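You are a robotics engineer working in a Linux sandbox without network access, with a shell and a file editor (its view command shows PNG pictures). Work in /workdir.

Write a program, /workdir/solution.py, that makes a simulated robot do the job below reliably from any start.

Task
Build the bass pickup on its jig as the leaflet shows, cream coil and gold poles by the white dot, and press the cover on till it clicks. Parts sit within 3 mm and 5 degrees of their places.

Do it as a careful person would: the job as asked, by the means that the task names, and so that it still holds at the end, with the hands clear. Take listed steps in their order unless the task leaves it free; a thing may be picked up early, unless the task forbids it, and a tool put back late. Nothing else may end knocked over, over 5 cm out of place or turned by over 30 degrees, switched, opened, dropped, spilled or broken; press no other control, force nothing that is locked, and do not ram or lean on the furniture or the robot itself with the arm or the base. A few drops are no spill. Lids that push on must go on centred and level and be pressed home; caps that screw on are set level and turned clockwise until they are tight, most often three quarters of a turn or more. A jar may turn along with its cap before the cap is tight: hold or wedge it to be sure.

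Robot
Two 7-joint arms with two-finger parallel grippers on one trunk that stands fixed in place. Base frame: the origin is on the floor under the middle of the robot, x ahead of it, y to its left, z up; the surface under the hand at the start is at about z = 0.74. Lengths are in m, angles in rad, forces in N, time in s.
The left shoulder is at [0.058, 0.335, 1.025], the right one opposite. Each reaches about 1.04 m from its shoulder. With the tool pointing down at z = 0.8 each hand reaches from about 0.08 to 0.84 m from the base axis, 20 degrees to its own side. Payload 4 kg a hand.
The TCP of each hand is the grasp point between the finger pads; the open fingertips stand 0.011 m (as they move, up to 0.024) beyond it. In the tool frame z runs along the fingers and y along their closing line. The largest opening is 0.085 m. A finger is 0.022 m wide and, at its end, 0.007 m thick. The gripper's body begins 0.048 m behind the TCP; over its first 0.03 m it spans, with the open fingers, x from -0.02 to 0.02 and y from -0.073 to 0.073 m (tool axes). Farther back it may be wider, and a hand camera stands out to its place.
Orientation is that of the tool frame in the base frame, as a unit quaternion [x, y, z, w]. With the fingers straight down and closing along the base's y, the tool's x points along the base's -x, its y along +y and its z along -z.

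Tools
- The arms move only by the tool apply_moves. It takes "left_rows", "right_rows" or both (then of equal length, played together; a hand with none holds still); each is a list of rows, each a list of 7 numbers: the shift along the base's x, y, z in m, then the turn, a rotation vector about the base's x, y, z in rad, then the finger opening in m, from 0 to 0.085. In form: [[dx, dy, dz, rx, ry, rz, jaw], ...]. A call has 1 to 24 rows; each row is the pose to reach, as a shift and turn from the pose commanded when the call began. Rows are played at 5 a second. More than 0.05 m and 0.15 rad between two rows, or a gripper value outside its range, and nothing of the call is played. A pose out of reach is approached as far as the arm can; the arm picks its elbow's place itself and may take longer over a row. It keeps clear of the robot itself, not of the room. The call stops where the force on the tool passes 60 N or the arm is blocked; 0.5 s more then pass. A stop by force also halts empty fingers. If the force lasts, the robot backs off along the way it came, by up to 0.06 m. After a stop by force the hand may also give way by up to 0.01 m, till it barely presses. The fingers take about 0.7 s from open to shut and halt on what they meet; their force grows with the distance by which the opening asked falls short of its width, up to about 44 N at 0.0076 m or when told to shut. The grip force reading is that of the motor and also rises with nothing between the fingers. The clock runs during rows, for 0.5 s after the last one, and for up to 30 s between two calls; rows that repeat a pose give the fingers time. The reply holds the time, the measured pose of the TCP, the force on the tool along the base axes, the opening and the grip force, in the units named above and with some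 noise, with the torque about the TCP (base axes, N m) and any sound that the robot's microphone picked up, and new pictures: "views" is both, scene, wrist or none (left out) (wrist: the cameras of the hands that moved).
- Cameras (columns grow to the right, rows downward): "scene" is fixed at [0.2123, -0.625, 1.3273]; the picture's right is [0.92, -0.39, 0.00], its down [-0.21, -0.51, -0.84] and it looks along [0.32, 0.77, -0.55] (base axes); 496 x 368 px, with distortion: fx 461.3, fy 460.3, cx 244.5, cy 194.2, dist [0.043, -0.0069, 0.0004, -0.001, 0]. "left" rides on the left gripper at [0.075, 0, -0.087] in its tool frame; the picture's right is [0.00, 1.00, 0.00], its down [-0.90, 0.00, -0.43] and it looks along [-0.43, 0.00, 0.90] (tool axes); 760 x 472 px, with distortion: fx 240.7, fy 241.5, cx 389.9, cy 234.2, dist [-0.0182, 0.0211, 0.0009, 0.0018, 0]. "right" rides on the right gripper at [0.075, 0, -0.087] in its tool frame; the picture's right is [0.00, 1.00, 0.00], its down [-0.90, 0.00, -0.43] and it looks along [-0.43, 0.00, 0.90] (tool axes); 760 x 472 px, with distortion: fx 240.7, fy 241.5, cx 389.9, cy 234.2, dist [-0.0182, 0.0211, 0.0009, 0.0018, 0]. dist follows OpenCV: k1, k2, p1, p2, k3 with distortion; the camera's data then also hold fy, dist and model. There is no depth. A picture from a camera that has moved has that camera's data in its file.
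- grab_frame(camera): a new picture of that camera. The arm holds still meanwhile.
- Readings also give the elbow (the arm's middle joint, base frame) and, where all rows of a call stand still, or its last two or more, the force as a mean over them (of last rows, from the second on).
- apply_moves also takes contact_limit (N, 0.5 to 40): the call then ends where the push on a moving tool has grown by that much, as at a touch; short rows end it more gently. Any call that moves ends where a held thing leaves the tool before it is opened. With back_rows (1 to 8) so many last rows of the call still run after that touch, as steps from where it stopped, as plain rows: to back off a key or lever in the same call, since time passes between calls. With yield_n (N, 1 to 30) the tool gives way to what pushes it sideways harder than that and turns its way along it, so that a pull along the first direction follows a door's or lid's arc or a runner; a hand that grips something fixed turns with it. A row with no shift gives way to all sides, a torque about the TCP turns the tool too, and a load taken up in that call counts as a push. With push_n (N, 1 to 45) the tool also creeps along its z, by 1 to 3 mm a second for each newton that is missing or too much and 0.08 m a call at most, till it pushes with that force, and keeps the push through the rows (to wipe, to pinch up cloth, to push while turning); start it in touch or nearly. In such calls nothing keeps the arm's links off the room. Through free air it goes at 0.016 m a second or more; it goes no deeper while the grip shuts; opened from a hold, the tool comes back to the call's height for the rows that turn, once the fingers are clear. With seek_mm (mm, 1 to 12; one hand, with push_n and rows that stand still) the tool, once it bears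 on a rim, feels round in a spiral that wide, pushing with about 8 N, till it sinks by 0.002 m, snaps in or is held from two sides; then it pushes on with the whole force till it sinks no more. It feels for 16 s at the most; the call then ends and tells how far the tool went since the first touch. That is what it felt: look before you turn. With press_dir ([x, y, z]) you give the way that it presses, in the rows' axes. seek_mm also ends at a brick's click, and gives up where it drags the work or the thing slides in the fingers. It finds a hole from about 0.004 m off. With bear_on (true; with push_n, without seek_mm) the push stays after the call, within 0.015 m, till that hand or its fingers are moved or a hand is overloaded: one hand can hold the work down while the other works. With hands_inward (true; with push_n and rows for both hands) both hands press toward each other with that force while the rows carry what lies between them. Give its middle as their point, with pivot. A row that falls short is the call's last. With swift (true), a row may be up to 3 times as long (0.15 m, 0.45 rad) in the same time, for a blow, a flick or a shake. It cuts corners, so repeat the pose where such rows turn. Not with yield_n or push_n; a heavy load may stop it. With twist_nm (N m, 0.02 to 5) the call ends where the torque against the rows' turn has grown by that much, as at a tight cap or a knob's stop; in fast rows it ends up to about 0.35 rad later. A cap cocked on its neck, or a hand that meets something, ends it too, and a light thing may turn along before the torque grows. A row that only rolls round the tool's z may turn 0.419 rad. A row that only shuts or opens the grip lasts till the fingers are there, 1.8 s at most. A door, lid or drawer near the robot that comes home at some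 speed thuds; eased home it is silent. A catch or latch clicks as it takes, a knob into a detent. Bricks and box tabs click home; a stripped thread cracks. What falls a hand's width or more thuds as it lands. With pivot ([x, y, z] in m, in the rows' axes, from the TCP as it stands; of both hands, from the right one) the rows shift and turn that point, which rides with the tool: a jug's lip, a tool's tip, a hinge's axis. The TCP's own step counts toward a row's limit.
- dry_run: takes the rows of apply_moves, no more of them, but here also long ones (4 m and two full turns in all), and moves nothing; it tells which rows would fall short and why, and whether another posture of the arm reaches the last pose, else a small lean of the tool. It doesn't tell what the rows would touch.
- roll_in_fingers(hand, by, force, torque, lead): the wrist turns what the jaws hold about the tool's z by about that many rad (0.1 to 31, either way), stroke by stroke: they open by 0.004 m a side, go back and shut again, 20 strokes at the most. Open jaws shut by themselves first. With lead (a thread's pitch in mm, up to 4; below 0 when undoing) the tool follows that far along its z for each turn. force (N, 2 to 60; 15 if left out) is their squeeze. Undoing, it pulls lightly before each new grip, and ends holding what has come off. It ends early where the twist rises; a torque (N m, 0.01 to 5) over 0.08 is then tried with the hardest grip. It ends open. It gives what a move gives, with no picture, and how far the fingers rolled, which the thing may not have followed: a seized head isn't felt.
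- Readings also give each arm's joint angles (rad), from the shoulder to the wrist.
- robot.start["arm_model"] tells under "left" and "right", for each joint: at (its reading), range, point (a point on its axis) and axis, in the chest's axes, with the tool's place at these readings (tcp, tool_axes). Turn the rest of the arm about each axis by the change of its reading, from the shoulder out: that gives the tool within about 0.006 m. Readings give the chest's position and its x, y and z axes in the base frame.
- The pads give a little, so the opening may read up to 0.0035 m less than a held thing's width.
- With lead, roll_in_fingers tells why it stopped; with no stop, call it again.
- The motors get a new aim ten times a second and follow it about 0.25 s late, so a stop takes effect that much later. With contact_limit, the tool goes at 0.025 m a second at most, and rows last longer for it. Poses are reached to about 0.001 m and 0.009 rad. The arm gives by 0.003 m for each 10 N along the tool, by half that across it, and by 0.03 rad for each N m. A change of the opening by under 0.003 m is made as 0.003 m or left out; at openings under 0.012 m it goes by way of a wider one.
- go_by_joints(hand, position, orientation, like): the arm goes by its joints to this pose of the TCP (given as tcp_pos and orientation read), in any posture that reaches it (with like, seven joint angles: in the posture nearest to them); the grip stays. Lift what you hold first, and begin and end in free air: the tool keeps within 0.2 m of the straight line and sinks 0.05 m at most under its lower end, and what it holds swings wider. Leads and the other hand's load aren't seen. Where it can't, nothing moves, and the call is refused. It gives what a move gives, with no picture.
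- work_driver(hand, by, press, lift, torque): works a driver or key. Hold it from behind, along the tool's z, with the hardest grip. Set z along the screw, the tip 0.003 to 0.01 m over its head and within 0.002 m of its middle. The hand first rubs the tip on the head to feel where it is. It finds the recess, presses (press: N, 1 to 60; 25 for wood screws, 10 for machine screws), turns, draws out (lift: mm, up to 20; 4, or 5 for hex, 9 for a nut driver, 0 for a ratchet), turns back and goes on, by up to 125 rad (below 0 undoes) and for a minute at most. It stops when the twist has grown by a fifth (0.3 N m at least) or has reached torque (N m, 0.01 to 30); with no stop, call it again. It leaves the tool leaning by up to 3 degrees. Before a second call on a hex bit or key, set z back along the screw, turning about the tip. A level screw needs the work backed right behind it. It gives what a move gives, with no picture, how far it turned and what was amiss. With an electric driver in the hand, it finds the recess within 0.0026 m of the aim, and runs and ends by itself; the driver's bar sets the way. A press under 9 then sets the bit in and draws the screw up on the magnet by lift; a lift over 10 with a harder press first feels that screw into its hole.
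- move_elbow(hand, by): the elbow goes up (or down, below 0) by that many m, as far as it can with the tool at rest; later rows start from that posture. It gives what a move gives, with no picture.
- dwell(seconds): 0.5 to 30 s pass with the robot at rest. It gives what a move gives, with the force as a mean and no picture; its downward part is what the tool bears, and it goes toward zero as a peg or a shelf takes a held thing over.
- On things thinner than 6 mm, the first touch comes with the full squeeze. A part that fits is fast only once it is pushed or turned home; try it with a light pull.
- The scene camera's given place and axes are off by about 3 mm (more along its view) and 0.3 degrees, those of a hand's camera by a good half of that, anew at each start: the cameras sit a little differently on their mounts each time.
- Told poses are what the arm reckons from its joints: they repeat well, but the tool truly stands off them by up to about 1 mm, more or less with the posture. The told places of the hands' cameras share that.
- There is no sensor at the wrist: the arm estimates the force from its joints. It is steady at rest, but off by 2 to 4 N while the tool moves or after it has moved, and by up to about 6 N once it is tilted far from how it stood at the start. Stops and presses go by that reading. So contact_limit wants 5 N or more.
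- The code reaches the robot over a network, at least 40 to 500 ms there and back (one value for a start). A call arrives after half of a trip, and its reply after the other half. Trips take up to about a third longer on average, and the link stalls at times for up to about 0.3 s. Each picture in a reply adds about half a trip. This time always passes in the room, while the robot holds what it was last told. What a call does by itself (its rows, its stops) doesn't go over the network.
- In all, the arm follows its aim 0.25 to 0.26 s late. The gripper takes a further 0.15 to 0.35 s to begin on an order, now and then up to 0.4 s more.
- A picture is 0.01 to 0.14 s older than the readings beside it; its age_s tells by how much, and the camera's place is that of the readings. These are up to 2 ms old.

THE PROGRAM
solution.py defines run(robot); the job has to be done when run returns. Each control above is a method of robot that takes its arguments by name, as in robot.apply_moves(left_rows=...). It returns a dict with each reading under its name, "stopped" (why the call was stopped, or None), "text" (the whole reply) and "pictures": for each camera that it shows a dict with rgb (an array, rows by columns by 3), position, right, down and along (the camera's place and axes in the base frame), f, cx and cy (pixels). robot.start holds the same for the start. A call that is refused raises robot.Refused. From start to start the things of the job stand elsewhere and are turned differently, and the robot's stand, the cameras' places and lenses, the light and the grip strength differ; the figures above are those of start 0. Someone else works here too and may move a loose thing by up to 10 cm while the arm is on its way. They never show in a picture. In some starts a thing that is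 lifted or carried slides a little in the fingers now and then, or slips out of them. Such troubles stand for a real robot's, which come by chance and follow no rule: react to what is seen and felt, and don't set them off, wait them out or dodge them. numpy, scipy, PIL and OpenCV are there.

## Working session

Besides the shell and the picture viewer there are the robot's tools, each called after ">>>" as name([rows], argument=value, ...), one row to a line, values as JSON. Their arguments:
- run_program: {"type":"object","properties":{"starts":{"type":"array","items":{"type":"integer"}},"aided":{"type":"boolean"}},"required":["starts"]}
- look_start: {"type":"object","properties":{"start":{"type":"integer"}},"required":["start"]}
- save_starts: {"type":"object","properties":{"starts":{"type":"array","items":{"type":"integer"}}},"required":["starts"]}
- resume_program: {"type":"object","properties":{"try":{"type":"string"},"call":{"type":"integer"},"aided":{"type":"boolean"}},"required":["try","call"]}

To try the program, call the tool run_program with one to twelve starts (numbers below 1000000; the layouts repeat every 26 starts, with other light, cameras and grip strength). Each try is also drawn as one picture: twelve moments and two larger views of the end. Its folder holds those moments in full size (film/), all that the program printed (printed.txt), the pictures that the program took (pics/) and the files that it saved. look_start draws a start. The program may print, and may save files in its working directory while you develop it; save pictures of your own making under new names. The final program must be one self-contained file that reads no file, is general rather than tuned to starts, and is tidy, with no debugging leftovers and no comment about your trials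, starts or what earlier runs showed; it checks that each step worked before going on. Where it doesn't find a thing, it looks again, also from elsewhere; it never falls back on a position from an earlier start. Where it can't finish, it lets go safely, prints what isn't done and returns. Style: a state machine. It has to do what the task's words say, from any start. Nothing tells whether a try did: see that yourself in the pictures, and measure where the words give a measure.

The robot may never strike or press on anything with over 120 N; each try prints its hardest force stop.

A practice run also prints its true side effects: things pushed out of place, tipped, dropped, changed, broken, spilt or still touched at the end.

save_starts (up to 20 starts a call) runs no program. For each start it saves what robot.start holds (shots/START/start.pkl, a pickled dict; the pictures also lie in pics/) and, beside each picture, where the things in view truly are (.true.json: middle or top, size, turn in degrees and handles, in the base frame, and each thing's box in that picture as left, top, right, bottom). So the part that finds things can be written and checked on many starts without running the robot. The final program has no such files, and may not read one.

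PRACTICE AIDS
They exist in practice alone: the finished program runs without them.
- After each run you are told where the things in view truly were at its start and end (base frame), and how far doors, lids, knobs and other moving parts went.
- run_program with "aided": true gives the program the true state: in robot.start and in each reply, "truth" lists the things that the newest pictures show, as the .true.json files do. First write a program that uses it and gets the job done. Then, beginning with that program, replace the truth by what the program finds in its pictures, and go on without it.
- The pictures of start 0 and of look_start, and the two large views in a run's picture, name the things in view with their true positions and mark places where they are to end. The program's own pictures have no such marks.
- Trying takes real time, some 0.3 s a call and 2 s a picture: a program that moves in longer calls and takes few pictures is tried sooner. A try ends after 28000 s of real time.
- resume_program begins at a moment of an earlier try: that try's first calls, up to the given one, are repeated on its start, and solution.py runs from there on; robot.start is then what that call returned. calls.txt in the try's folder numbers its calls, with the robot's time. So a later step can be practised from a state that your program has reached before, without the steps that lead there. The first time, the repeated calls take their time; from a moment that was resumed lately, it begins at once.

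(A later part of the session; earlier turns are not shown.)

```bash
cd /workdir && cat p4_arm.py p5_bench.py
```

```text
# --------------------------------------------------------------------------------------
# Arms
# --------------------------------------------------------------------------------------

OPEN = 0.085
HOVER = 0.04
WRIST_REACH = 0.731
WRIST_TO_TCP = 0.3095
DRIFT_GAIN = 0.3        # the share of each move's miss that later moves allow for
ELBOW_OUT = [-0.2, 0.5, -0.5, 1.5, 0.25, 1.2, 2.0]


class Hand:
    """One arm: its readings, the pose that it was last told, and its moves."""

    def __init__(self, robot, name):
        start = robot.start
        self.robot, self.name = robot, name
        self.side = 1 if name == "left" else -1
        self.bias, self.heard = np.zeros(3), []
        self.read(start)
        self.aim, self.jaw = self.tool, min(self.width, OPEN)
        self.shoulder = (start["chest position"]
                         + np.dot(start["arm_model"][name]["point"][1], start["chest axes"]))
        self.told_mount = self.mount = inverse(self.tool) @ camera_pose(start["pictures"][name])

    def read(self, reply):
        self.reply = reply
        turn = Rotation.from_quat(reply[self.name + "_orientation"]).as_rotvec()
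        self.tool = pose(reply[self.name + "_tcp_pos"] + self.bias, turn)
        self.width = reply[self.name + "_width"]
        self.force = np.array(reply[self.name + "_ft_force"])  # DEV
        self.heard += [str(reply["heard"])] if reply.get("heard") else []

    def correct(self, bias):
        """From now on, takes the tool to stand this far from where the arm reckons it."""
        self.bias = self.bias + bias
        self.tool, self.aim = shifted(self.tool, bias), shifted(self.aim, bias)

    @property
    def holding(self):
        return self.width > self.jaw + 2 * MM

    @property
    def overreached(self):
        return "out of reach" in self.reply["text"]

    def wrist(self, tool):
        """The wrist's place as seen from the shoulder."""
        return tool[:3, 3] - WRIST_TO_TCP * tool[:3, 2] - self.shoulder

    def angles(self, tool):
        """Yaw, lean and twist of a pose. The last joint cannot pass the twist 0."""
        yaw, lean = tool_angles(tool)
        heading = np.arctan2(*self.wrist(tool)[1::-1])
        twist = wrapped(self.side * (yaw - heading) - 140 * DEG) + 140 * DEG
        return heading + self.side * twist, lean, twist

    def strain(self, tool):
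        """How awkward a pose is for this arm: 0 if easy, infinite if out of reach."""
        slack = WRIST_REACH - np.linalg.norm(self.wrist(raised(tool, HOVER)))
        twist = self.angles(tool)[2] / DEG
        if slack < 0 or not 10 < twist < 270 or self.wrist(tool)[0] < 0.15:
            return np.inf
        return (np.interp(slack, (0, 0.02, 0.06, 0.3), (4, 1, 0.3, 0))
                + np.interp(twist, (10, 35, 120, 220, 270), (2, 0.3, 0, 0.3, 2)))

    def pulled_in(self, tool):
        """The pose, drawn toward the shoulder as far as an easy reach needs."""
        wrist = self.wrist(tool)
        room = np.sqrt((WRIST_REACH - 0.015) ** 2 - wrist[2] ** 2)
        return shifted(tool, (*(wrist[:2] * min(0, room / np.linalg.norm(wrist[:2]) - 1)), 0))

    def path(self, goals, step=0.045, start=None):
        """Poses from the present aim through the goals, no farther apart than a row allows."""
        poses, start = [], self.aim if start is None else start
        for goal, stride in zip(goals, np.broadcast_to(step, len(goals))):
            (yaw0, lean0, _), (yaw1, lean1, _) = self.angles(start), self.angles(goal)
            shift = goal[:3, 3] - start[:3, 3]
            angle = np.hypot(yaw1 - yaw0, np.linalg.norm(lean1 - lean0)) * (
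                1 + 0.4 * max(np.linalg.norm(lean0), np.linalg.norm(lean1)))
            count = max(1, int(np.ceil(max(np.linalg.norm(shift) / stride, angle / 0.13))))
            poses += [tool_pose(start[:3, 3] + share * shift, yaw0 + share * (yaw1 - yaw0),
                                lean0 + share * (lean1 - lean0))
                      for share in np.arange(1, count + 1) / count]
            start = goal
        return poses

    def rows(self, poses):
        return {self.name + "_rows": [[*map(float, each[:3, 3] - self.aim[:3, 3]),
                                       *map(float, turn_of(each @ inverse(self.aim))), self.jaw]
                                      for each in poses]}

    def follow(self, reply, poses, free=True):
        """Takes in the reply to a call that played these poses; tells whether it got through."""
        self.read(reply)
        start, self.aim = self.aim, poses[-1]
        arrived = not reply["stopped"] and close(self.tool, self.aim, 4 * MM, 0.04)
        if "on the row's line" in (reply["stopped"] or ""):
            line = (self.aim - start)[:3, 3]
            self.aim = shifted(self.aim, line * ((self.tool - self.aim)[:3, 3] @ line) / max(line @ line, 1e-10))
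        elif reply["stopped"] or self.overreached:
            self.aim, arrived = self.tool, arrived and close(self.tool, self.aim, 2 * MM, 0.02)
        elif free and arrived:
            self.aim = shifted(self.aim, DRIFT_GAIN * (self.tool - self.aim)[:3, 3])
        if free and not arrived:
            self.aim = self.tool
        return arrived

    def move(self, *goals, jaw=None, step=0.045, look=False, **options):
        """Goes through the goals in straight lines; tells whether it got to the last one."""
        if jaw is not None:
            self.jaw = float(np.clip(jaw, 0, OPEN))
        poses = self.path(goals or [self.aim], step)
        poses += poses[-1:] * look
        while poses:
            batch, poses = poses[:24], poses[24:]
            shown = {"views": "wrist"} if look and not poses else {}
            reply = self.robot.apply_moves(**self.rows(batch), **shown, **options)
            if not self.follow(reply, batch, free=bool(goals) and not options):
                return False
        return True

    def view(self):
        """The picture of the last move, or a new one."""
        pictures = self.reply.get("pictures") or {}
        if self.name not in pictures:
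            pictures = self.robot.grab_frame(camera=self.name)["pictures"]
        return View(pictures[self.name], self)

    def look(self, *goals, **options):
        self.move(*goals, look=True, **options)
        return self.view()

    def route(self, goal, height):
        """The corners of a way to the goal that crosses the table at this height or above."""
        return [raised(end, max(0, height - end[2, 3])) for end in (self.aim, goal)] + [goal]

    def lower(self, goal, slow=6 * MM, limit=7):
        """Goes down to a pose, the last stretch slowly, or until it touches something.

        Gives how far above that pose it ended."""
        back = (self.aim - goal)[:3, 3]
        self.move(shifted(goal, back * min(1, slow / max(back[2], 1e-6))), goal,
                  step=(5 * MM, 1.2 * MM), contact_limit=limit)
        return self.tool[2, 3] - goal[2, 3]

    def reaches(self, goals):
        """Whether the robot finds every pose on this way in reach."""
        poses = self.path(goals)
        poses = poses[::-1][::len(poses) // 24 + 1][::-1]
        try:
            return "fall short" not in self.robot.dry_run(**self.rows(poses))["text"]
        except self.robot.Refused:
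            return False

    @property
    def tangled(self):
        """Whether the arm's shoulder or wrist is wound the other way round than usual."""
        joints = self.reply[self.name + "_joint angles"]
        return abs(joints[0]) > 1.8 or abs(joints[6] + self.angles(self.tool)[2] - np.pi) > 1.6

    def untangle(self, goal):
        """Brings the arm to the goal by its joints, into its usual posture.

        A wrist that is wound the other way only comes round with the tool leaning outward."""
        wrist = self.wrist(goal)
        for lean in (0, 0.3, 0.6, 0.9):
            leaned = tool_pose((0, 0, 0), self.angles(goal)[0], lean * wrist[:2] / np.linalg.norm(wrist[:2]))
            leaned = shifted(leaned, wrist - self.wrist(leaned))
            try:
                self.read(self.robot.go_by_joints(
                    hand=self.name, position=(leaned[:3, 3] - self.bias).tolist(), like=ELBOW_OUT,
                    orientation=Rotation.from_matrix(leaned[:3, :3]).as_quat().tolist()))
            except self.robot.Refused:
                continue
            self.aim = self.tool
            return self.move(goal) if lean else True
        return False


def look_together(hands, goals):
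    """Moves both hands at once and takes a picture with each."""
    paths = [hand.path([goal]) for hand, goal in zip(hands, goals)]
    count = max(map(len, paths)) + 1
    paths = [path + path[-1:] * (count - len(path)) for path in paths]
    for first in range(0, count, 24):
        batches = [path[first:first + 24] for path in paths]
        reply = hands[0].robot.apply_moves(views="wrist" if first + 24 >= count else "none",
                                           **hands[0].rows(batches[0]), **hands[1].rows(batches[1]))
        if not all([hand.follow(reply, batch) for hand, batch in zip(hands, batches)]):
            break
    return [hand.view() for hand in hands]


# --------------------------------------------------------------------------------------
# The table and what lies on it
# --------------------------------------------------------------------------------------

LEAFLET_SLOPE = 1.45
FOREIGN_HEIGHT = 55 * MM


def disc(radius, cell):
    size = 2 * int(round(radius / cell)) + 1
    return cv2.getStructuringElement(cv2.MORPH_ELLIPSE, (size, size))


def inland(mask, cell):
    """For each cell of a mask: how far it lies from the mask's border."""
    return cv2.distanceTransform(mask.astype(np.uint8), cv2.DIST_L2, 5) * cell


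class Bench:
    """The table's height and bounds, the jig, the parts built on it and the loose things."""

    def __init__(self):
        self.floor = 0.74
        self.jig, self.built, self.loose = None, [], []
        self.coarse, self.fine = (Plan((0.2, -0.55), (1.0, 0.55), cell * MM) for cell in (2, 1))
        self.table = self.foreign = np.zeros(self.fine.xy.shape[:2], np.float32)
        self.doubted = []

    @property
    def things(self):
        return [self.jig] + self.built + self.loose

    def doubt(self, thing):
        """What speaks against a find: that it is off the table, or where the hands found nothing."""
        off_table = self.table.any() and not sample(self.table, self.fine.cells(thing.middle)[None, None]).any()
        return 0.2 * off_table + 0.1 * sum(np.linalg.norm(thing.middle - point) < 5 * MM for point in self.doubted)

    def take_stock(self, views, wanted):
        """Finds the table's bounds, the pole holder and the wanted parts."""
        self.loose, unsure = [], []
        for shape in (HOLDER, COVER, PLATE, CREAM, BLACK, BAR):
            if shape is HOLDER or shape in wanted:
                merit, thing = find_block(views, self.coarse, shape, self.floor, self.things, self.doubt)
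                if merit < SURE_MERIT and shape is not HOLDER:
                    unsure.append((shape, merit, thing))
                elif thing:
                    self.loose.append(thing)
        for shape, best, thing in unsure:
            overturned = [other for other, usual in LAID_FLAT.items() if usual is shape]
            for find, look, handicap in ([(find_block, look, 0) for look in overturned]
                                         + [(find_fallen, look, 0.08) for look in [shape] + overturned]):
                if best < SURE_MERIT:
                    merit, other = find(views, self.coarse, look, self.floor, self.things, self.doubt)
                    if merit - handicap > best:
                        best, thing = merit - handicap, other
            if thing and thing.shape is ON_EDGE[COVER]:
                thing.place = max(thing.place, thing.place @ HALF_TURN,
                                  key=partial(support, best_views(views, thing.place, 10), thing.shape))
            self.loose += [thing] if thing else []
        self.find_bounds(views)
        self.find_poles(views, wanted)

    def find_bounds(self, views):
        """Takes the plain grey area round the jig as the table, and all else as in the way."""
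        plan, hulls = self.coarse, [thing.corners(3 * MM) for thing in self.things]

        def layers(view, pixels):
            tones, bare = sample(view.tones, pixels), sample(view.mask_without(hulls, view.clear), pixels)
            return np.dstack([np.ones_like(bare), bare, likeness(tones, TABLE_COLOUR) * bare,
                              tones * bare[..., None]])

        blend = plan.blend(views, self.floor, layers)
        seen, hidden = blend[..., 0] > 0.6, blend[..., 1] < 0.15
        grey, tones = np.split(blend[..., 2:] / np.maximum(blend[..., 1:2], 0.02), [1], axis=2)
        steps = cv2.morphologyEx(tones[..., 0], cv2.MORPH_GRADIENT, disc(4 * MM, plan.cell))
        plain = (seen & ((grey[..., 0] > 0.6) & (steps < 0.2) | hidden)).astype(np.uint8)
        for thing in self.things:
            plan.cover(plain, thing.corners(10 * MM), 1)
        _, patches = cv2.connectedComponents(cv2.morphologyEx(plain, cv2.MORPH_OPEN, disc(10 * MM, plan.cell)))
        table = patches == patches[tuple(plan.cells(self.jig.middle).astype(int)[::-1])]
        _, patches, sizes, _ = cv2.connectedComponentsWithStats((~table).astype(np.uint8))
        table |= sizes[patches, cv2.CC_STAT_AREA] * plan.cell ** 2 < 0.08 ** 2
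        table = cv2.erode(cv2.dilate(table.astype(np.uint8), disc(24 * MM, plan.cell)), disc(20 * MM, plan.cell))
        foreign = (table == 0) & (seen | (plan.xy[..., 0] > self.jig.middle[0]))
        tinted = foreign & seen & (abs(tones[..., 1:]).max(2) > 0.3)
        tinted = cv2.morphologyEx(tinted.astype(np.uint8), cv2.MORPH_OPEN, disc(6 * MM, plan.cell))
        heights = np.maximum(np.minimum(LEAFLET_SLOPE * inland(foreign, plan.cell), 0.3), tinted * FOREIGN_HEIGHT)
        size = self.fine.xy.shape[1::-1]
        self.table, self.foreign = cv2.resize(table, size), cv2.resize(heights.astype(np.float32), size)

    def find_poles(self, views, wanted):
        """Looks for upright poles on the table first, then for those that lie or rest on things."""
        plan, blocks = self.fine, self.things
        bare = self.table * (cv2.dilate(self.foreign, disc(8 * MM, plan.cell)) == 0)
        for thing in blocks:
            plan.cover(bare, thing.corners(2 * MM), 0)
        likely, unlikely, heights = [standing_poles(views, plan, self.floor, bare)], [], self.heights()
        for thing in blocks:
            level, top = thing.place[2, 3] + thing.shape.face, np.zeros_like(bare)
            plan.cover(top, thing.corners(11 * MM if thing.shape is BAR else 0), 1)
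            if thing.shape is BAR and thing in self.loose:
                likely.append(standing_poles(views, plan, level, top, leaning=True))
            top = top * (heights < level - self.floor + 4 * MM)
            if top.any() and not isinstance(thing.shape, Pole):
                unlikely += [lying_poles(views, plan, level, top, 1.5 * MM, self.screens(level + 2 * POLE_RADIUS)),
                             standing_poles(views, plan, level, top, among_holes=True)]
        likely.append(lying_poles(views, plan, self.floor, bare))
        finds = []
        for search, least in [(search, 0.33) for search in likely] + [(chain(*unlikely), 0.48)]:
            if any(len(self.parts(metal)) < wanted.count(metal) for metal in (GOLD, SILVER)):
                finds += [(merit - least - self.doubt(pole), pole) for merit, pole in search if merit > least]
                self.admit([find for find in finds if find[0] > 0], wanted)
        self.admit(finds, wanted)

    def admit(self, finds, wanted):
        """Lists the best of the poles found, as far as they are still missing."""
        for _, pole in sorted(finds, key=lambda find: -find[0]):
            apart = all(np.linalg.norm(pole.middle - other.middle) > 9 * MM
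                        for other in self.things if isinstance(other.shape, Pole))
            if apart and len(self.parts(pole.shape)) < wanted.count(pole.shape):
                self.loose.append(pole)

    def parts(self, shape):
        return [thing for thing in self.loose if shape in (thing.shape, LAID_FLAT.get(thing.shape))]

    def heights(self, without=None):
        """For each cell: how high the things other than this one stand above the table."""
        heights = np.zeros_like(self.foreign)
        solids = [solid for thing in self.things if thing is not without for solid in thing.solids]
        for solid in sorted(solids, key=lambda solid: solid[:, 2].max()):
            self.fine.cover(heights, solid, float(solid[:, 2].max() - self.floor))
        return np.maximum(heights, self.foreign)

    def screens(self, height):
        """The tops of the built parts above this height, which hide what lies behind them."""
        return [carry(thing.place, thing.shape.rim[:, :3]) for thing in self.built
                if thing.place[2, 3] + thing.shape.face > height]

    def is_on_jig(self, thing):
        return self.jig.distance(thing.middle) == 0 and thing.middle[2] > self.floor + JIG.size[2] - 5 * MM

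    def strays(self):
        """The loose parts that lie on the jig, the topmost first."""
        return sorted(filter(self.is_on_jig, self.loose), key=lambda thing: -thing.middle[2])

    def neighbours(self, part, reach):
        """The other loose parts whose middle lies within reach of this one, the nearest first."""
        others = [thing for thing in self.loose if thing is not part and thing.shape is not HOLDER
                  and min(part.distance(thing.middle), thing.distance(part.middle)) < reach]
        return sorted(others, key=lambda thing: part.distance(thing.middle))

    def riders(self, part):
        """The loose parts that rest on this one."""
        return [thing for thing in self.neighbours(part, 14 * MM)
                if thing.corners()[:, 2].min() > part.corners()[:, 2].min() + MM]
```

```bash
cd /workdir && cat p6_plan.py
```

```text
# --------------------------------------------------------------------------------------
# Grasps
# --------------------------------------------------------------------------------------

@dataclass
class Grip:
    """How a part is held across its width. The heights are those above its foot."""
    width: float
    tips: float             # the height of the fingertips
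    top: float              # the height of the gripped sides
    slide: float            # how far along it the fingers may be for fitting it
    squeeze: float          # how much narrower the jaws are told to go
    cost: float = 0.0       # above 0 where another way to take it is better

    @property
    def sag(self):
        """How far the part can slip down in the fingers before it falls."""
        return self.top - self.tips


SHIFT_COST = 10.0       # of a grasp that only moves a thing, where another would also right it
GRIPS = {PLATE: Grip(*millimetres(45, 2.8, 7.5, 8, 7)), BAR: Grip(*millimetres(12, 1.3, 6, 3, 5)),
         CREAM: Grip(*millimetres(22, 4, 13, 12, 5)), BLACK: Grip(*millimetres(22, 7, 13, 12, 5)),
         GOLD: Grip(*millimetres(9.5, 9, 22, 0, 7)), SILVER: Grip(*millimetres(9.5, 9, 22, 0, 7)),
         COVER: Grip(*millimetres(50, 8, 21, 8, 5)), ON_BACK: Grip(*millimetres(50, 8, 21, 8, 5), SHIFT_COST),
         ON_EDGE[COVER]: Grip(*millimetres(21, 38, 50, 8, 5)), ON_EDGE[BAR]: Grip(*millimetres(6, 2, 12, 3, 5), 6),
         LYING_POLE: Grip(*millimetres(9.5, 1.2, 6, 0, 7), SHIFT_COST),
         **{ON_EDGE[coil]: Grip(*millimetres(13, 14, 22, 12, 5)) for coil in (CREAM, BLACK)}}
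PAD_HALF = 11 * MM
PITCHES = np.array((0, -8, 8, -16, 16, -26, 26)) * DEG
ROLLS = np.array((0, -3, 3, -6, 6)) * DEG
TIPPED = 43 * DEG       # a block let go at this slant falls from its edge onto its face
TURNED_OVER = 117 * DEG  # a cover turned this far off its back, end over end, falls onto its open side


@dataclass
class Grasp:
    """A way to take a thing, and where to set it down if it cannot go straight to the jig.

    With a width of 0, the shut fingers press on the thing and slide it to that spot."""
    hand: Hand
    thing: Thing
    tool: np.ndarray
    width: float
    opening: float
    fits: bool
    cost: float
    spot: np.ndarray = None


def drawn_back(tool, height):
    """The pose to which the open fingers slide up off what lies between them."""
    across = tool[:3, 1]
    up = (0, 0, 1) - across * across[2]
    return shifted(tool, up * height / up[2])


def in_jaws(thing, tool):
    """The thing in the tool frame once the jaws have centred and squared it."""
    place = inverse(tool) @ thing.place
    if isinstance(thing.shape, Pole):
        place = place @ flat(0, 0, 0, np.arctan2(-place[1, 0], place[1, 1]))
    held = squared(Thing(thing.shape, place), 1)
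    return Thing(thing.shape, shifted(held.place, held.middle * (0, -1, 0)))


def skin(low, high, spacing):
    """Points all over a box."""
    axes = [np.linspace(a, b, int(np.ceil((b - a) / spacing)) + 1) for a, b in zip(low, high)]
    points = np.array(list(product(*axes)))
    return points[((points == low) | (points == high)).any(1)]


@cache
def hand_points(opening, width):
    """Points all over the hand, in the tool frame, as it shuts from an opening to a width."""
    fingers = []
    for jaw in (opening, (opening + width) / 2, width):
        gap, tip = jaw / 2 / MM, tip_length(jaw) / MM
        fingers += [skin((-11, gap, tip - 38), (11, gap + 7, tip), 4),
                    skin((-9, gap + 7, tip - 38), (9, gap + 14, tip - 11), 6),
                    skin((-20, gap, -50), (20, gap + 35, tip - 38), 12)]
    fingers = np.vstack(fingers)
    body = [skin((-22, -75, -80), (22, 75, -46), 12), skin((0, -48, -160), (102, 48, -63), 16),
            skin((-72, -45, -160), (0, 45, -88), 16), skin((-60, -60, -380), (60, 60, -140), 40)]
    return np.vstack([fingers, fingers * (1, -1, 1)] + body) * MM


def lifted_clear(tool, width, floor):
    """The pose raised so that the fingertips stay above the surface."""
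    half = width / 2 + 7 * MM
    tips = carry(tool, box((-PAD_HALF, -half, 0), (PAD_HALF, half, tip_length(width))))
    return raised(tool, max(0, floor + 1.2 * MM - tips[:, 2].min()))


def grasp_pose(frame, width, tips, slide=0.0, pitch=0.0, roll=0.0):
    """The tool over a frame, its jaws across the frame's x and its fingertips at this height."""
    return (frame @ pose((slide, 0, tips), (roll, pitch, 0)) @ POINTING_DOWN
            @ pose((0, 0, -tip_length(width))))


def block_grasps(thing):
    """Tool poses on a block, each with the width, the cost and whether it can be fitted so."""
    grip, size = GRIPS[thing.shape], thing.shape.size
    level = tilt_of(thing.place) < 2 * DEG and thing.shape not in LAID_FLAT
    surface, far = thing.corners()[:, 2].min(), min(size[0], 80 * MM) / 2 - 8 * MM
    ways = [(0, grip.width, (0, grip.slide, 0.7 * far, far), grip.cost)]
    ways += [(np.pi / 2, size[0], millimetres(0, 4, 8), 1.5)] * (thing.shape in BARS)
    for (yaw, width, slides, extra), end in product(ways, (0, np.pi)):
        frame, tip = thing.place @ flat(0, 0, 0, yaw + end), tip_length(width)
        pad_ends = box((-PAD_HALF, -width / 2, tip), (PAD_HALF, width / 2, tip))
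        upright = np.clip(-np.arcsin(frame[2, 1]), -30 * DEG, 30 * DEG)
        rolls = ROLLS if abs(upright) < 12 * DEG else np.linspace(0, upright, 5)
        for slide, pitch, roll, tips in product(np.unique(np.outer((-1, 1), slides)), PITCHES, rolls,
                                                (grip.tips, grip.top - 2.5 * MM)):
            tool = lifted_clear(grasp_pose(frame, width, tips, slide, pitch, roll), width, surface)
            if carry(inverse(frame) @ tool, pad_ends)[:, 2].reshape(2, -1).min(0).max() < grip.top - 2 * MM:
                cost = extra + abs(slide) * 100 + abs(pitch) * 6 + min(abs(roll) * 40, 5) + 5 * (tips != grip.tips)
                yield (tool, width, cost,
                       level and abs(slide) <= grip.slide and not (pitch or roll or yaw) and tips == grip.tips)


def standing_grasps(thing):
    grip, upright = GRIPS[thing.shape], tilt_of(thing.place) < 2 * DEG
    for yaw, pitch, slide in product(np.arange(24) * 15 * DEG, PITCHES, millimetres(0, -6, 6, -9, 9)):
        yield (grasp_pose(thing.place @ flat(0, 0, 0, yaw), grip.width, grip.tips, slide, pitch), grip.width,
               abs(pitch) * 6 + abs(slide) * 300, upright and not pitch and abs(slide) < 7 * MM)


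def lying_frames(pole):
    """The level frames under a lying pole's middle, with x along it."""
    heading = np.arctan2(pole.place[1, 2], pole.place[0, 2])
    return [flat(*pole.middle - (0, 0, POLE_RADIUS), heading + end) for end in (0, np.pi)]


def lying_grasps(thing):
    """Grasps of a lying pole from above, across it or by its ends."""
    ways = ((0, 2 * POLE_RADIUS, millimetres(0, -8, 8, -15, 15), SHIFT_COST),
            (np.pi / 2, POLE_LENGTH, millimetres(0, -5, 5, -8.5, 8.5), SHIFT_COST + 1))
    for frame, tips, (yaw, width, slides, cost) in product(lying_frames(thing), millimetres(1.2, 3.6), ways):
        for slide in slides:
            yield (grasp_pose(frame @ flat(0, 0, 0, yaw), width, tips, slide), width,
                   cost + abs(slide) * 100 + tips * 1000, False)


def righting_grasps(thing):
    """Steeply pitched grasps, from which a lying pole is stood up or a cover is turned off its back."""
    width = GRIPS[thing.shape].width
    if isinstance(thing.shape, Pole) and thing.on_its_side:
        for frame, pitch in product(lying_frames(thing), (-35 * DEG, 55 * DEG)):
            corner = min(2 * PAD_HALF * np.cos(pitch) + 2 * MM, 19 * MM)
            slide = -np.sign(pitch) * (POLE_LENGTH / 2 - corner + PAD_HALF * np.cos(pitch))
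            yield lifted_clear(grasp_pose(frame, width, 0, slide, pitch), width, frame[2, 3]), width, 0, False
    elif thing.shape is ON_BACK and not thing.on_its_side:
        for frame in (thing.place, thing.place @ HALF_TURN):
            yield grasp_pose(frame, width, 11 * MM, 25 * MM, 55 * DEG), width, 0, False


class Surroundings:
    """What a hand has to keep clear of while it handles one thing."""
    GAPS, COSTS = millimetres(7, 4, 2, 1), (0, 1, 4, 10)

    def __init__(self, bench, thing=None):
        self.bench, self.heights = bench, bench.heights(without=thing)
        self.grown = [cv2.dilate(self.heights, disc(gap, bench.fine.cell)) for gap in self.GAPS]

    def cost(self, points):
        """The less room the points have, the higher; infinite if they would touch."""
        cells = self.bench.fine.cells(points)[None]
        above = points[:, 2] - self.bench.floor - 0.4 * MM
        return next((cost for cost, heights in zip(self.COSTS, self.grown)
                     if (sample(heights, cells, cv2.INTER_NEAREST)[0] < above).all()), np.inf)


def seat_pose(hand, held, seat):
    """The tool pose that puts a held part on its seat, the way round that suits the arm."""
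    return min((seat @ turn @ inverse(held.place) for turn in (np.eye(4), HALF_TURN)),
               key=lambda tool: abs(hand.angles(tool)[2] - 140 * DEG))


def grasps_of(around, hands, thing, seat=None):
    """All feasible grasps of a thing, the cheapest first; with no seat, it is only to be moved."""
    if isinstance(thing.shape, Pole):
        poses = lying_grasps(thing) if thing.on_its_side else standing_grasps(thing)
    else:
        poses = block_grasps(thing)
    grasps, detour = [], 9
    plain = Thing(thing.shape, inverse(grasp_pose(np.eye(4), 0, 25 * MM)))
    onward = {hand: detour if seat is None else hand.strain(seat_pose(hand, plain, seat)) for hand in hands}
    for (tool, width, cost, fits), hand in product(chain(poses, righting_grasps(thing)), hands):
        fits = fits and onward[hand] < detour
        cost += hand.strain(tool) + (onward[hand] if fits else detour)
        for margin, extra in ((14 * MM, 0), (7 * MM, 1.5)):
            if cost < np.inf:
                total = cost + extra + around.cost(carry(tool, hand_points(width + margin, width)))
                if total < np.inf:
                    grasps.append(Grasp(hand, thing, tool, width, width + margin, fits, total))
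    return sorted(grasps, key=lambda grasp: grasp.cost)


def touches_of(around, hands, place, height):
    """The best ways to set shut fingertips on the middle line of a top: cost, hand and tool pose."""
    touches = []
    for quarter, x, y in product(range(4), millimetres(0, -7, 7, -11, 11), millimetres(0, -4, 4)):
        offset = (x, y * (1 + quarter % 2))
        tool = grasp_pose(place @ flat(*offset, 0, quarter * np.pi / 2), 0, height)
        cost = 100 * np.hypot(*offset) + around.cost(carry(tool, hand_points(0, 0)))
        touches += [(cost + hand.strain(tool), hand, tool) for hand in hands]
    return sorted(touches, key=lambda touch: touch[0])[:10]


def drags_of(around, hands, thing):
    """All feasible ways to slide a flat thing to where the fingers get round it, the cheapest first."""
    shape, place = thing.shape, thing.place
    if isinstance(shape, Pole) and thing.on_its_side:
        shape, place = LYING_POLE, lying_frames(thing)[0]
    if isinstance(shape, Pole) or shape in LAID_FLAT or tilt_of(place) > 5 * DEG:
        return []
    bench, grip, drags = around.bench, GRIPS[shape], []
    rim, rise = carry(place, shape.rim[:, :3]), place[2, 3] - bench.floor
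    room = inland((around.heights < rise + 3 * MM) & (bench.table > 0), bench.fine.cell)
    next_grips = [(extra, carry(grasp_pose(place, grip.width, tips), hand_points(grip.width + margin, grip.width)))
                  for extra, tips, margin in ((0, grip.tips, 14 * MM), (5, grip.top - 2.5 * MM, 7 * MM))]
    touches = touches_of(around, hands, place, shape.face)
    for heading, length in product(yaw_of(place) + np.arange(12) * 30 * DEG, millimetres(8, 12, 18, 28, 40)):
        shift = length * np.array([np.cos(heading), np.sin(heading), 0])
        way = np.linspace(0, 1, 6)[:, None, None] * shift
        gaps = sample(room, bench.fine.cells(rim + way))
        bearing = sample(around.heights, bench.fine.cells(thing.middle + way * (1 + 2 * MM / length)))
        if bearing.min() < rise - 4 * MM or (gaps[1:] == 0).sum(1).max() > (gaps[0] == 0).sum():
            continue
        cost = (grip.cost + min(extra + around.cost(points + shift) for extra, points in next_grips)
                + 100 * (length - gaps[-1].mean() + gaps[0].mean()))
        for extra, hand, tool in touches:
            total = cost + extra + around.cost(carry(tool, hand_points(0, 0)) + shift)
            if total < np.inf:
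                drags.append(Grasp(hand, thing, tool, 0, 0, False, total, shifted(tool, shift)))
    return sorted(drags, key=lambda drag: drag.cost)


def rest_pose(held, on_its_side):
    """How a held thing is to be let go at the origin so that it comes to rest the right way up."""
    if held.shape in LAID_FLAT:
        end_over_end = (0, TURNED_OVER * round(held.place[2, 0]), 0)
        tipped = pose(turn=end_over_end if held.shape is ON_BACK else (TIPPED, 0, 0))
        return raised(tipped, -Thing(held.shape, tipped).corners()[:, 2].min())
    if not (on_its_side and isinstance(held.shape, Pole)):
        return np.eye(4)
    if abs(held.place[2, 2]) < 0.3:
        return lying_pose(0, 0, 0, 0) @ flat(0, 0, 0, -np.arctan2(held.place[2, 1], held.place[2, 0]))
    return np.eye(4) if held.place[2, 2] < 0 else pose((0, 0, POLE_LENGTH), (np.pi, 0, 0))


def free_spot(around, hands, grasp, held):
    """A tool pose that sets a thing down on a clear part of the table, in easy reach."""
    bench, plan, thing = around.bench, around.bench.fine, grasp.thing
    room = inland((around.heights == 0) & (bench.table > 0), plan.cell) - thing.shape.size[0] / 2
    handy = bench.jig.middle[:2] * (1, 0.5) - (0.14, 0)
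    rating = np.interp(room, (0, 0.015, 0.045), (1000, 3, 0)) + 15 * np.linalg.norm(plan.xy - handy, axis=2)
    for point in [thing.middle] + bench.doubted:
        rating += 10 * (np.linalg.norm(plan.xy - point[:2], axis=2) < 0.04)

    def trouble(hand, tool, width):
        return hand.strain(tool) + around.cost(carry(tool, hand_points(width + 14 * MM, width)))

    best, found = np.inf, None
    for cell, yaw in product(plan.peaks(-rating.astype(np.float32), 20 * MM, -30, 8), np.arange(24) * 15 * DEG):
        laid = Thing(thing.shape, flat(*plan.xy[cell], bench.floor, yaw) @ rest_pose(held, thing.on_its_side))
        tool = laid.place @ inverse(held.place)
        for width in (grasp.width, grasp.width + 14 * MM):
            tool = lifted_clear(tool, width, bench.floor)
        cost = rating[cell] + trouble(grasp.hand, tool, grasp.width)
        if cost < best:
            onward = [trouble(hand, tool, width) for (tool, width, *_), hand in product(righting_grasps(laid), hands)]
            cost += min(SHIFT_COST, min(onward, default=0))
        if cost < best:
            best, found = cost, tool
    return found
```

```bash
cd /workdir && sed -n 1,300p p7_job.py
```

```text
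# --------------------------------------------------------------------------------------
# The job
# --------------------------------------------------------------------------------------

@dataclass(eq=False)
class Step:
    """A step of the leaflet. The heights are those of the part's foot above its seat."""
    shape: Shape
    seat: np.ndarray        # on the jig's top, with the white dot toward +y
    base: Shape             # the part that locates it
    entry: float            # where it first meets its guides
    guided: float           # below this, the guides hold it
    release: float          # where it is let go
    play: float             # how far off it may be and still find its guides
    proud: float            # how high its highest corner may seem to be once it is let go


STEPS = ([Step(PLATE, millimetres(0, 0, 0), JIG, *millimetres(8, 3, -1, 1.3, 3.5)),
          Step(BAR, millimetres(0, 0, 1.5), PLATE, *millimetres(2.8, 1.4, -0.5, 1.0, 1.2)),
          Step(CREAM, millimetres(0, 11.3, 7.5), PLATE, *millimetres(10, 6, -0.5, 1.0, 1.8)),
          Step(BLACK, millimetres(0, -11.3, 7.5), PLATE, *millimetres(13, 7.8, 6, 0.8, 1.8))]
         + [Step(metal, np.array([x, side * ROW_OFFSET, 1.5 * MM]), coil, *millimetres(19, 15, 11.5, 1.1, 2.8))
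            for metal, coil, side in ((GOLD, CREAM, 1), (SILVER, BLACK, -1)) for x in HOLE_ROW]
         + [Step(COVER, millimetres(0, 0, 1.5), PLATE, *millimetres(22, 9, 1, 0.8, 5))])
NUDGES = [(0, 0), (0, 0), (0, 1), (0, -1), (1, 0), (-1, 0), (1.2, 1.2), (-1.2, -1.2), (1.2, -1.2), (-1.2, 1.2)]
COVER_HOME = 1.2 * MM   # the most by which a cover that is home stands above the plate
TRAVEL_HEIGHT = 0.115
SETBACKS_ALLOWED, TIME_ALLOWED = 14, 2400
EASY_GRASP, EASY_DRAG = 17, 6        # costs


class GiveUp(Exception):
    """The job cannot be carried on."""


class Builder:
    """The state machine: each state is a method that returns the next state.

    prepare > calibrate > take_stock > choose > inspect > pick > align > insert > check > choose ...
    A part that cannot go straight to its seat goes pick > set_down > choose. One that is missing
    or has fallen leads through recover or survey to take_stock. The last check leads to press.
    """

    def __init__(self, robot):
        self.robot = robot
        self.hands = [Hand(robot, name) for name in ("left", "right")]
        self.bench = Bench()
        self.views, self.scans = [], 0
        self.grasp = self.held = self.goal = None
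        self.setbacks = [0] * (len(STEPS) + 1)
        self.refits, self.barred = [], []
        self.tapped = self.clicked = False

    def run(self):
        state = self.prepare
        try:
            while state:
                if max(hand.reply["time"] for hand in self.hands) > TIME_ALLOWED:
                    raise GiveUp("it takes too long")
                state = state()
        except (GiveUp, self.robot.Refused) as reason:
            self.give_up(reason)

    # ---- helpers -------------------------------------------------------------------

    @property
    def step(self):
        return STEPS[min(len(self.bench.built), len(STEPS) - 1)]

    @property
    def hand(self):
        return self.grasp.hand

    def setback(self, what):
        print(f"{self.step.shape.name}: {what}")
        self.setbacks[len(self.bench.built)] += 1
        if max(self.setbacks) > SETBACKS_ALLOWED:
            raise GiveUp(what)

    def seat(self):
        """Where the present part's foot has to go, following the part that locates it."""
        step, top = self.step, self.bench.jig.place @ pose((0, 0, JIG.size[2]))
        seat = top @ pose(step.seat)
        for earlier, thing in zip(STEPS, self.bench.built):
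            if thing.shape is step.base:
                seat = thing.place @ pose(step.seat - earlier.seat)
        return flat(*seat[:2, 3], top[2, 3] + step.seat[2], yaw_of(seat))

    def track(self, views, hidden=()):
        """Measures afresh the built parts that guide others, as they have play on their pins.

        Gives what carries a pose of the bench to where these views show it, by the jig's marks."""
        jig, built = self.bench.jig, self.bench.built
        shown = refine(views, JIG_MARKS, jig.place, freedom(1, 1, 0.3, yaw=0.3), hidden, (3, 2, 1.25))
        shown = shown @ inverse(jig.place)
        for thing in built:
            if any(thing.shape is step.base for step in STEPS):
                face = (-np.inf, -np.inf, thing.place[2, 3] + thing.shape.face)
                above = [np.maximum(other.corners(MM), face) for other in built
                         if other is not thing and other.corners()[:, 2].max() > face[2] + MM]
                thing.place = inverse(shown) @ refine(views, thing.shape, shown @ thing.place,
                                                      freedom(0.4, 0.4, yaw=0.3), [*hidden, *above], (2, 1.5, 1.25))
        return shown

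    def way(self, hand, goal):
        """The corners of the empty hand's way to a goal."""
        up, over, _ = hand.route(goal, self.bench.floor + TRAVEL_HEIGHT)
        clear = min(up[2, 3] - hand.aim[2, 3], HOVER * (hand.aim[2, 3] < self.bench.floor + 0.06))
        return [raised(hand.aim, clear), hand.pulled_in(up), hand.pulled_in(over), goal]

    def park_pose(self, hand):
        return tool_pose((0.36, hand.side * 0.45, self.bench.floor + 0.22), hand.side * 70 * DEG)

    def park(self, hand):
        goal = self.park_pose(hand)
        if not close(hand.aim, goal, 0.02, 0.2) and not hand.move(*self.way(hand, goal)):
            self.rise(hand, self.bench.floor + 0.15)
            hand.untangle(goal)

    def unwind(self, hand):
        if hand.tangled:
            self.rise(hand, self.bench.floor + 0.135)
            hand.untangle(self.park_pose(hand))

    def make_room(self, hand):
        for other in self.hands:
            if other is not hand:
                self.park(other)

    def rise(self, hand, height):
        for _ in range(2):
            if hand.aim[2, 3] < height - MM:
                hand.move(raised(hand.aim, height - hand.aim[2, 3]))

    def scan(self, variant=0):
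        """Pictures of the whole table; each variant takes them from other places."""
        views, height = [], self.bench.floor + 0.135
        for hand in self.hands:
            self.rise(hand, height)
            self.unwind(hand)
            hand.jaw = OPEN
        dx, dy, yaw = ((0, 0, 15), (-0.06, 0.07, 30), (-0.03, -0.07, 25))[variant % 3]
        columns = [(0.42 + dx, 0), (0.56 + dx, 0), (0.72 + dx, 0.2)]
        for ys, order in (((0.3, -0.1), columns), ((0.1, -0.3), columns[::-1])):
            for x, lean in order:
                views += look_together(self.hands, [
                    hand.pulled_in(tool_pose((x, y + dy, height), hand.side * yaw * DEG, (lean, 0)))
                    for hand, y in zip(self.hands, ys)])
        return views

    def look_over(self, hand, point, count):
        """Close pictures of a place from several sides."""
        over = tool_pose((*point[:2], self.bench.floor + 0.095), hand.side * np.pi / 2)
        self.rise(hand, over[2, 3])
        return [hand.look(hand.pulled_in(over @ pose(offset)), jaw=OPEN)
                for offset in millimetres((-35, -55, 0), (-75, 55, 0), (-95, -35, 0), (-15, 35, 0))[:count]]

    def carry_to(self, goal, look=False):
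        """Takes the held thing to a pose by the lowest way that stays clear if it slips down."""
        hand, around, size = self.hand, Surroundings(self.bench), self.held.shape.size
        points = np.vstack([hand_points(self.grasp.width, self.grasp.width),
                            carry(self.held.place, skin(size * (-0.5, -0.5, 0), size * (0.5, 0.5, 1), 6 * MM))])
        for height in self.bench.floor + np.arange(0.055, 0.2, 0.004):
            corners = hand.route(goal, height)
            way = [carry(raised(tool, -GRIPS[self.held.shape].sag - 3 * MM), points)
                   for tool in [corners[0]] + hand.path(corners[1:2], 0.01, corners[0])]
            if all(around.cost(body) == 0 and body[:, 2].min() > self.bench.floor + POLE_LENGTH for body in way):
                break
        return hand.move(*corners, step=0.03, look=look)

    def let_go(self, margin):
        self.hand.move(jaw=max(self.hand.width, self.grasp.width) + margin)
        self.held = None

    # ---- states --------------------------------------------------------------------

    def prepare(self):
        """Looks for the jig."""
        self.views = self.scan(self.setbacks[0])
        self.bench.jig = find_jig(self.views, self.bench.coarse, self.bench.floor)
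        if self.bench.jig is None:
            self.setback("the jig is not in sight")
            return self.prepare
        return self.calibrate

    def calibrate(self):
        """Each hand feels the jig's height and sets its camera by the jig's screws and dot."""
        bench, jigs = self.bench, []
        top = bench.jig.place @ pose((0, 0, JIG.size[2]))
        for hand in self.hands:
            self.make_room(hand)
            above = hand.pulled_in(tool_pose(top[:3, 3] + (0, 0, 0.05), hand.side * np.pi / 2))
            hand.move(*self.way(hand, above), jaw=0.02)
            touched = hand.lower(raised(above, -0.038), slow=0.022, limit=6) > 2 * MM
            jig = Thing(JIG, raised(bench.jig.place, hand.tool[2, 3] - tip_length(hand.width) - top[2, 3]))
            self.rise(hand, top[2, 3] + 0.055)
            views = best_views([view for view in self.views if view.hand is hand], jig.place, 3)
            for yaw, back, height in ((15, 0, 0.055), (90, 0, 0.055), (180, 0, 0.055), (90, 0.07, 0.11)):
                over = tool_pose(top[:3, 3] + (-back, 0, height), hand.side * yaw * DEG)
                views.append(hand.look(hand.pulled_in(over @ pose((-0.055, 0, 0))), jaw=OPEN))
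            if calibrate(hand, views, jig) < 0.7 or not touched:
                self.setback("the jig is not where it seemed to be")
                return self.prepare
            jigs.append(jig.place)
        middle = np.mean([place[:3, 3] for place in jigs], 0)
        bench.floor = middle[2]
        bench.jig.place = flat(*middle, yaw_of(jigs[0] + jigs[1]))
        for hand, place in zip(self.hands, jigs):
            hand.correct(middle - place[:3, 3])
            print(hand.name, "bias", np.round(hand.bias / MM, 1), bench.floor)  # DEV
        for view in self.views:
            view.tool = shifted(view.tool, view.hand.bias)
        return self.take_stock

    def survey(self):
        """Looks over the whole table again; if the last look found nothing, from other places
        and into the corners round the jig."""
        self.views = self.views[-16:]
        if self.scans:
            hand = self.hands[self.scans % 2]
            self.make_room(hand)
            self.views += self.look_over(hand, self.bench.jig.middle, 4)
        self.views += self.scan(self.scans)
        return self.take_stock

    def take_stock(self):
        self.bench.take_stock(self.views, [step.shape for step in STEPS[len(self.bench.built):]])
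        self.scans += 1
        return self.choose

    def is_barred(self, grasp):
        """Whether this grasp has failed before, or two others that differ only in their turn."""
        wrist = grasp.hand.wrist
        alike = [other.tool for other in self.barred if other.hand is grasp.hand and other.width == grasp.width
                 and np.linalg.norm(wrist(other.tool) - wrist(grasp.tool)) < 15 * MM]
        return len(alike) > 1 or any(close(tool, grasp.tool, 15 * MM, 0.5) for tool in alike)

    def plan(self, things, ways, limit=np.inf):
        """The best of the ways(surroundings, hands, thing) to get at any of these things."""
        options = []
        for thing in things:
            around = Surroundings(self.bench, thing)
            grasps = [grasp for grasp in ways(around, self.hands, thing)
                      if grasp.cost < limit and not self.is_barred(grasp)]
            options += [(grasp, around) for grasp in grasps[:12]]
        for grasp, around in sorted(options, key=lambda option: option[0].cost):
            if not grasp.fits and grasp.spot is None:
                grasp.spot = free_spot(around, self.hands, grasp, in_jaws(grasp.thing, grasp.tool))
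            if grasp.fits or grasp.spot is not None:
                return grasp
        return None

    def choose(self):
        """Picks the next thing to take: the step's part, or else whatever is in its way."""
        bench = self.bench
        needed = bench.strays() or bench.parts(self.step.shape)
        free = [thing for thing in needed if not bench.riders(thing)]
        direct = grasps_of if bench.strays() else partial(grasps_of, seat=self.seat())
        choices = [(free, direct, EASY_GRASP), (free, drags_of, EASY_DRAG), (free, direct)]
        choices += [([other], grasps_of) for thing in needed
                    for other in bench.riders(thing) + bench.neighbours(thing, 0.05)]
        grasp = next(filter(None, (self.plan(*choice) for choice in choices + [(needed, drags_of)])), None)
        if grasp is None:
            if self.scans:
                self.setback("cannot be got at" if needed else "not in sight")
            return self.survey
        self.grasp, self.views, self.scans = grasp, [], 0
        return self.inspect

    def inspect(self):
        """Hovers over the thing, sees whether it is still there and measures its place."""
        bench, grasp, hand, thing = self.bench, self.grasp, self.hand, self.grasp.thing
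        self.make_room(hand)
        self.unwind(hand)
        way = self.way(hand, drawn_back(grasp.tool, HOVER))
        end = seat_pose(hand, in_jaws(thing, grasp.tool), self.seat()) if grasp.fits else grasp.spot
        if not (hand.reaches(way + [grasp.tool, way[-1], raised(end, HOVER), end])
                and hand.move(*way, jaw=grasp.opening, look=True)):
            self.setback("out of reach that way")
            self.barred.append(grasp)
            return self.choose
        views = [hand.view().behind(bench.screens(thing.corners()[:, 2].max() + 3 * MM))]
        place = comb(views, thing.shape, thing.place, thing.sliding(3, 0), thing.sliding(0.5, 0))
        place = refine(views, thing.shape, place, thing.sliding(2, 3))
        is_pole = isinstance(thing.shape, Pole)
        merit = pole_merit(views, Thing(thing.shape, place)) if is_pole else support(views, thing.shape, place)
        print("inspect", np.round((place - thing.place)[:3, 3] / MM, 1), round(merit, 2))  # DEV
        if merit > (0.3 if is_pole else 0.5):
            if merit > LEAST_MERIT or not bench.is_on_jig(thing):
                grasp.tool, thing.place = place @ inverse(thing.place) @ grasp.tool, place
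            print("goldness", round(goldness(views, place), 2)) if is_pole else 0  # DEV
            if is_pole and not bench.is_on_jig(thing) and pole_of(views, place).shape is not thing.shape:
                self.setback("is of the other metal")
                thing.shape = pole_of(views, place).shape
                return self.choose
        elif not any(np.linalg.norm(point - thing.middle) < 4 * MM for point in bench.doubted):
            self.setback("not where it was")
            bench.doubted.append(thing.middle)
```

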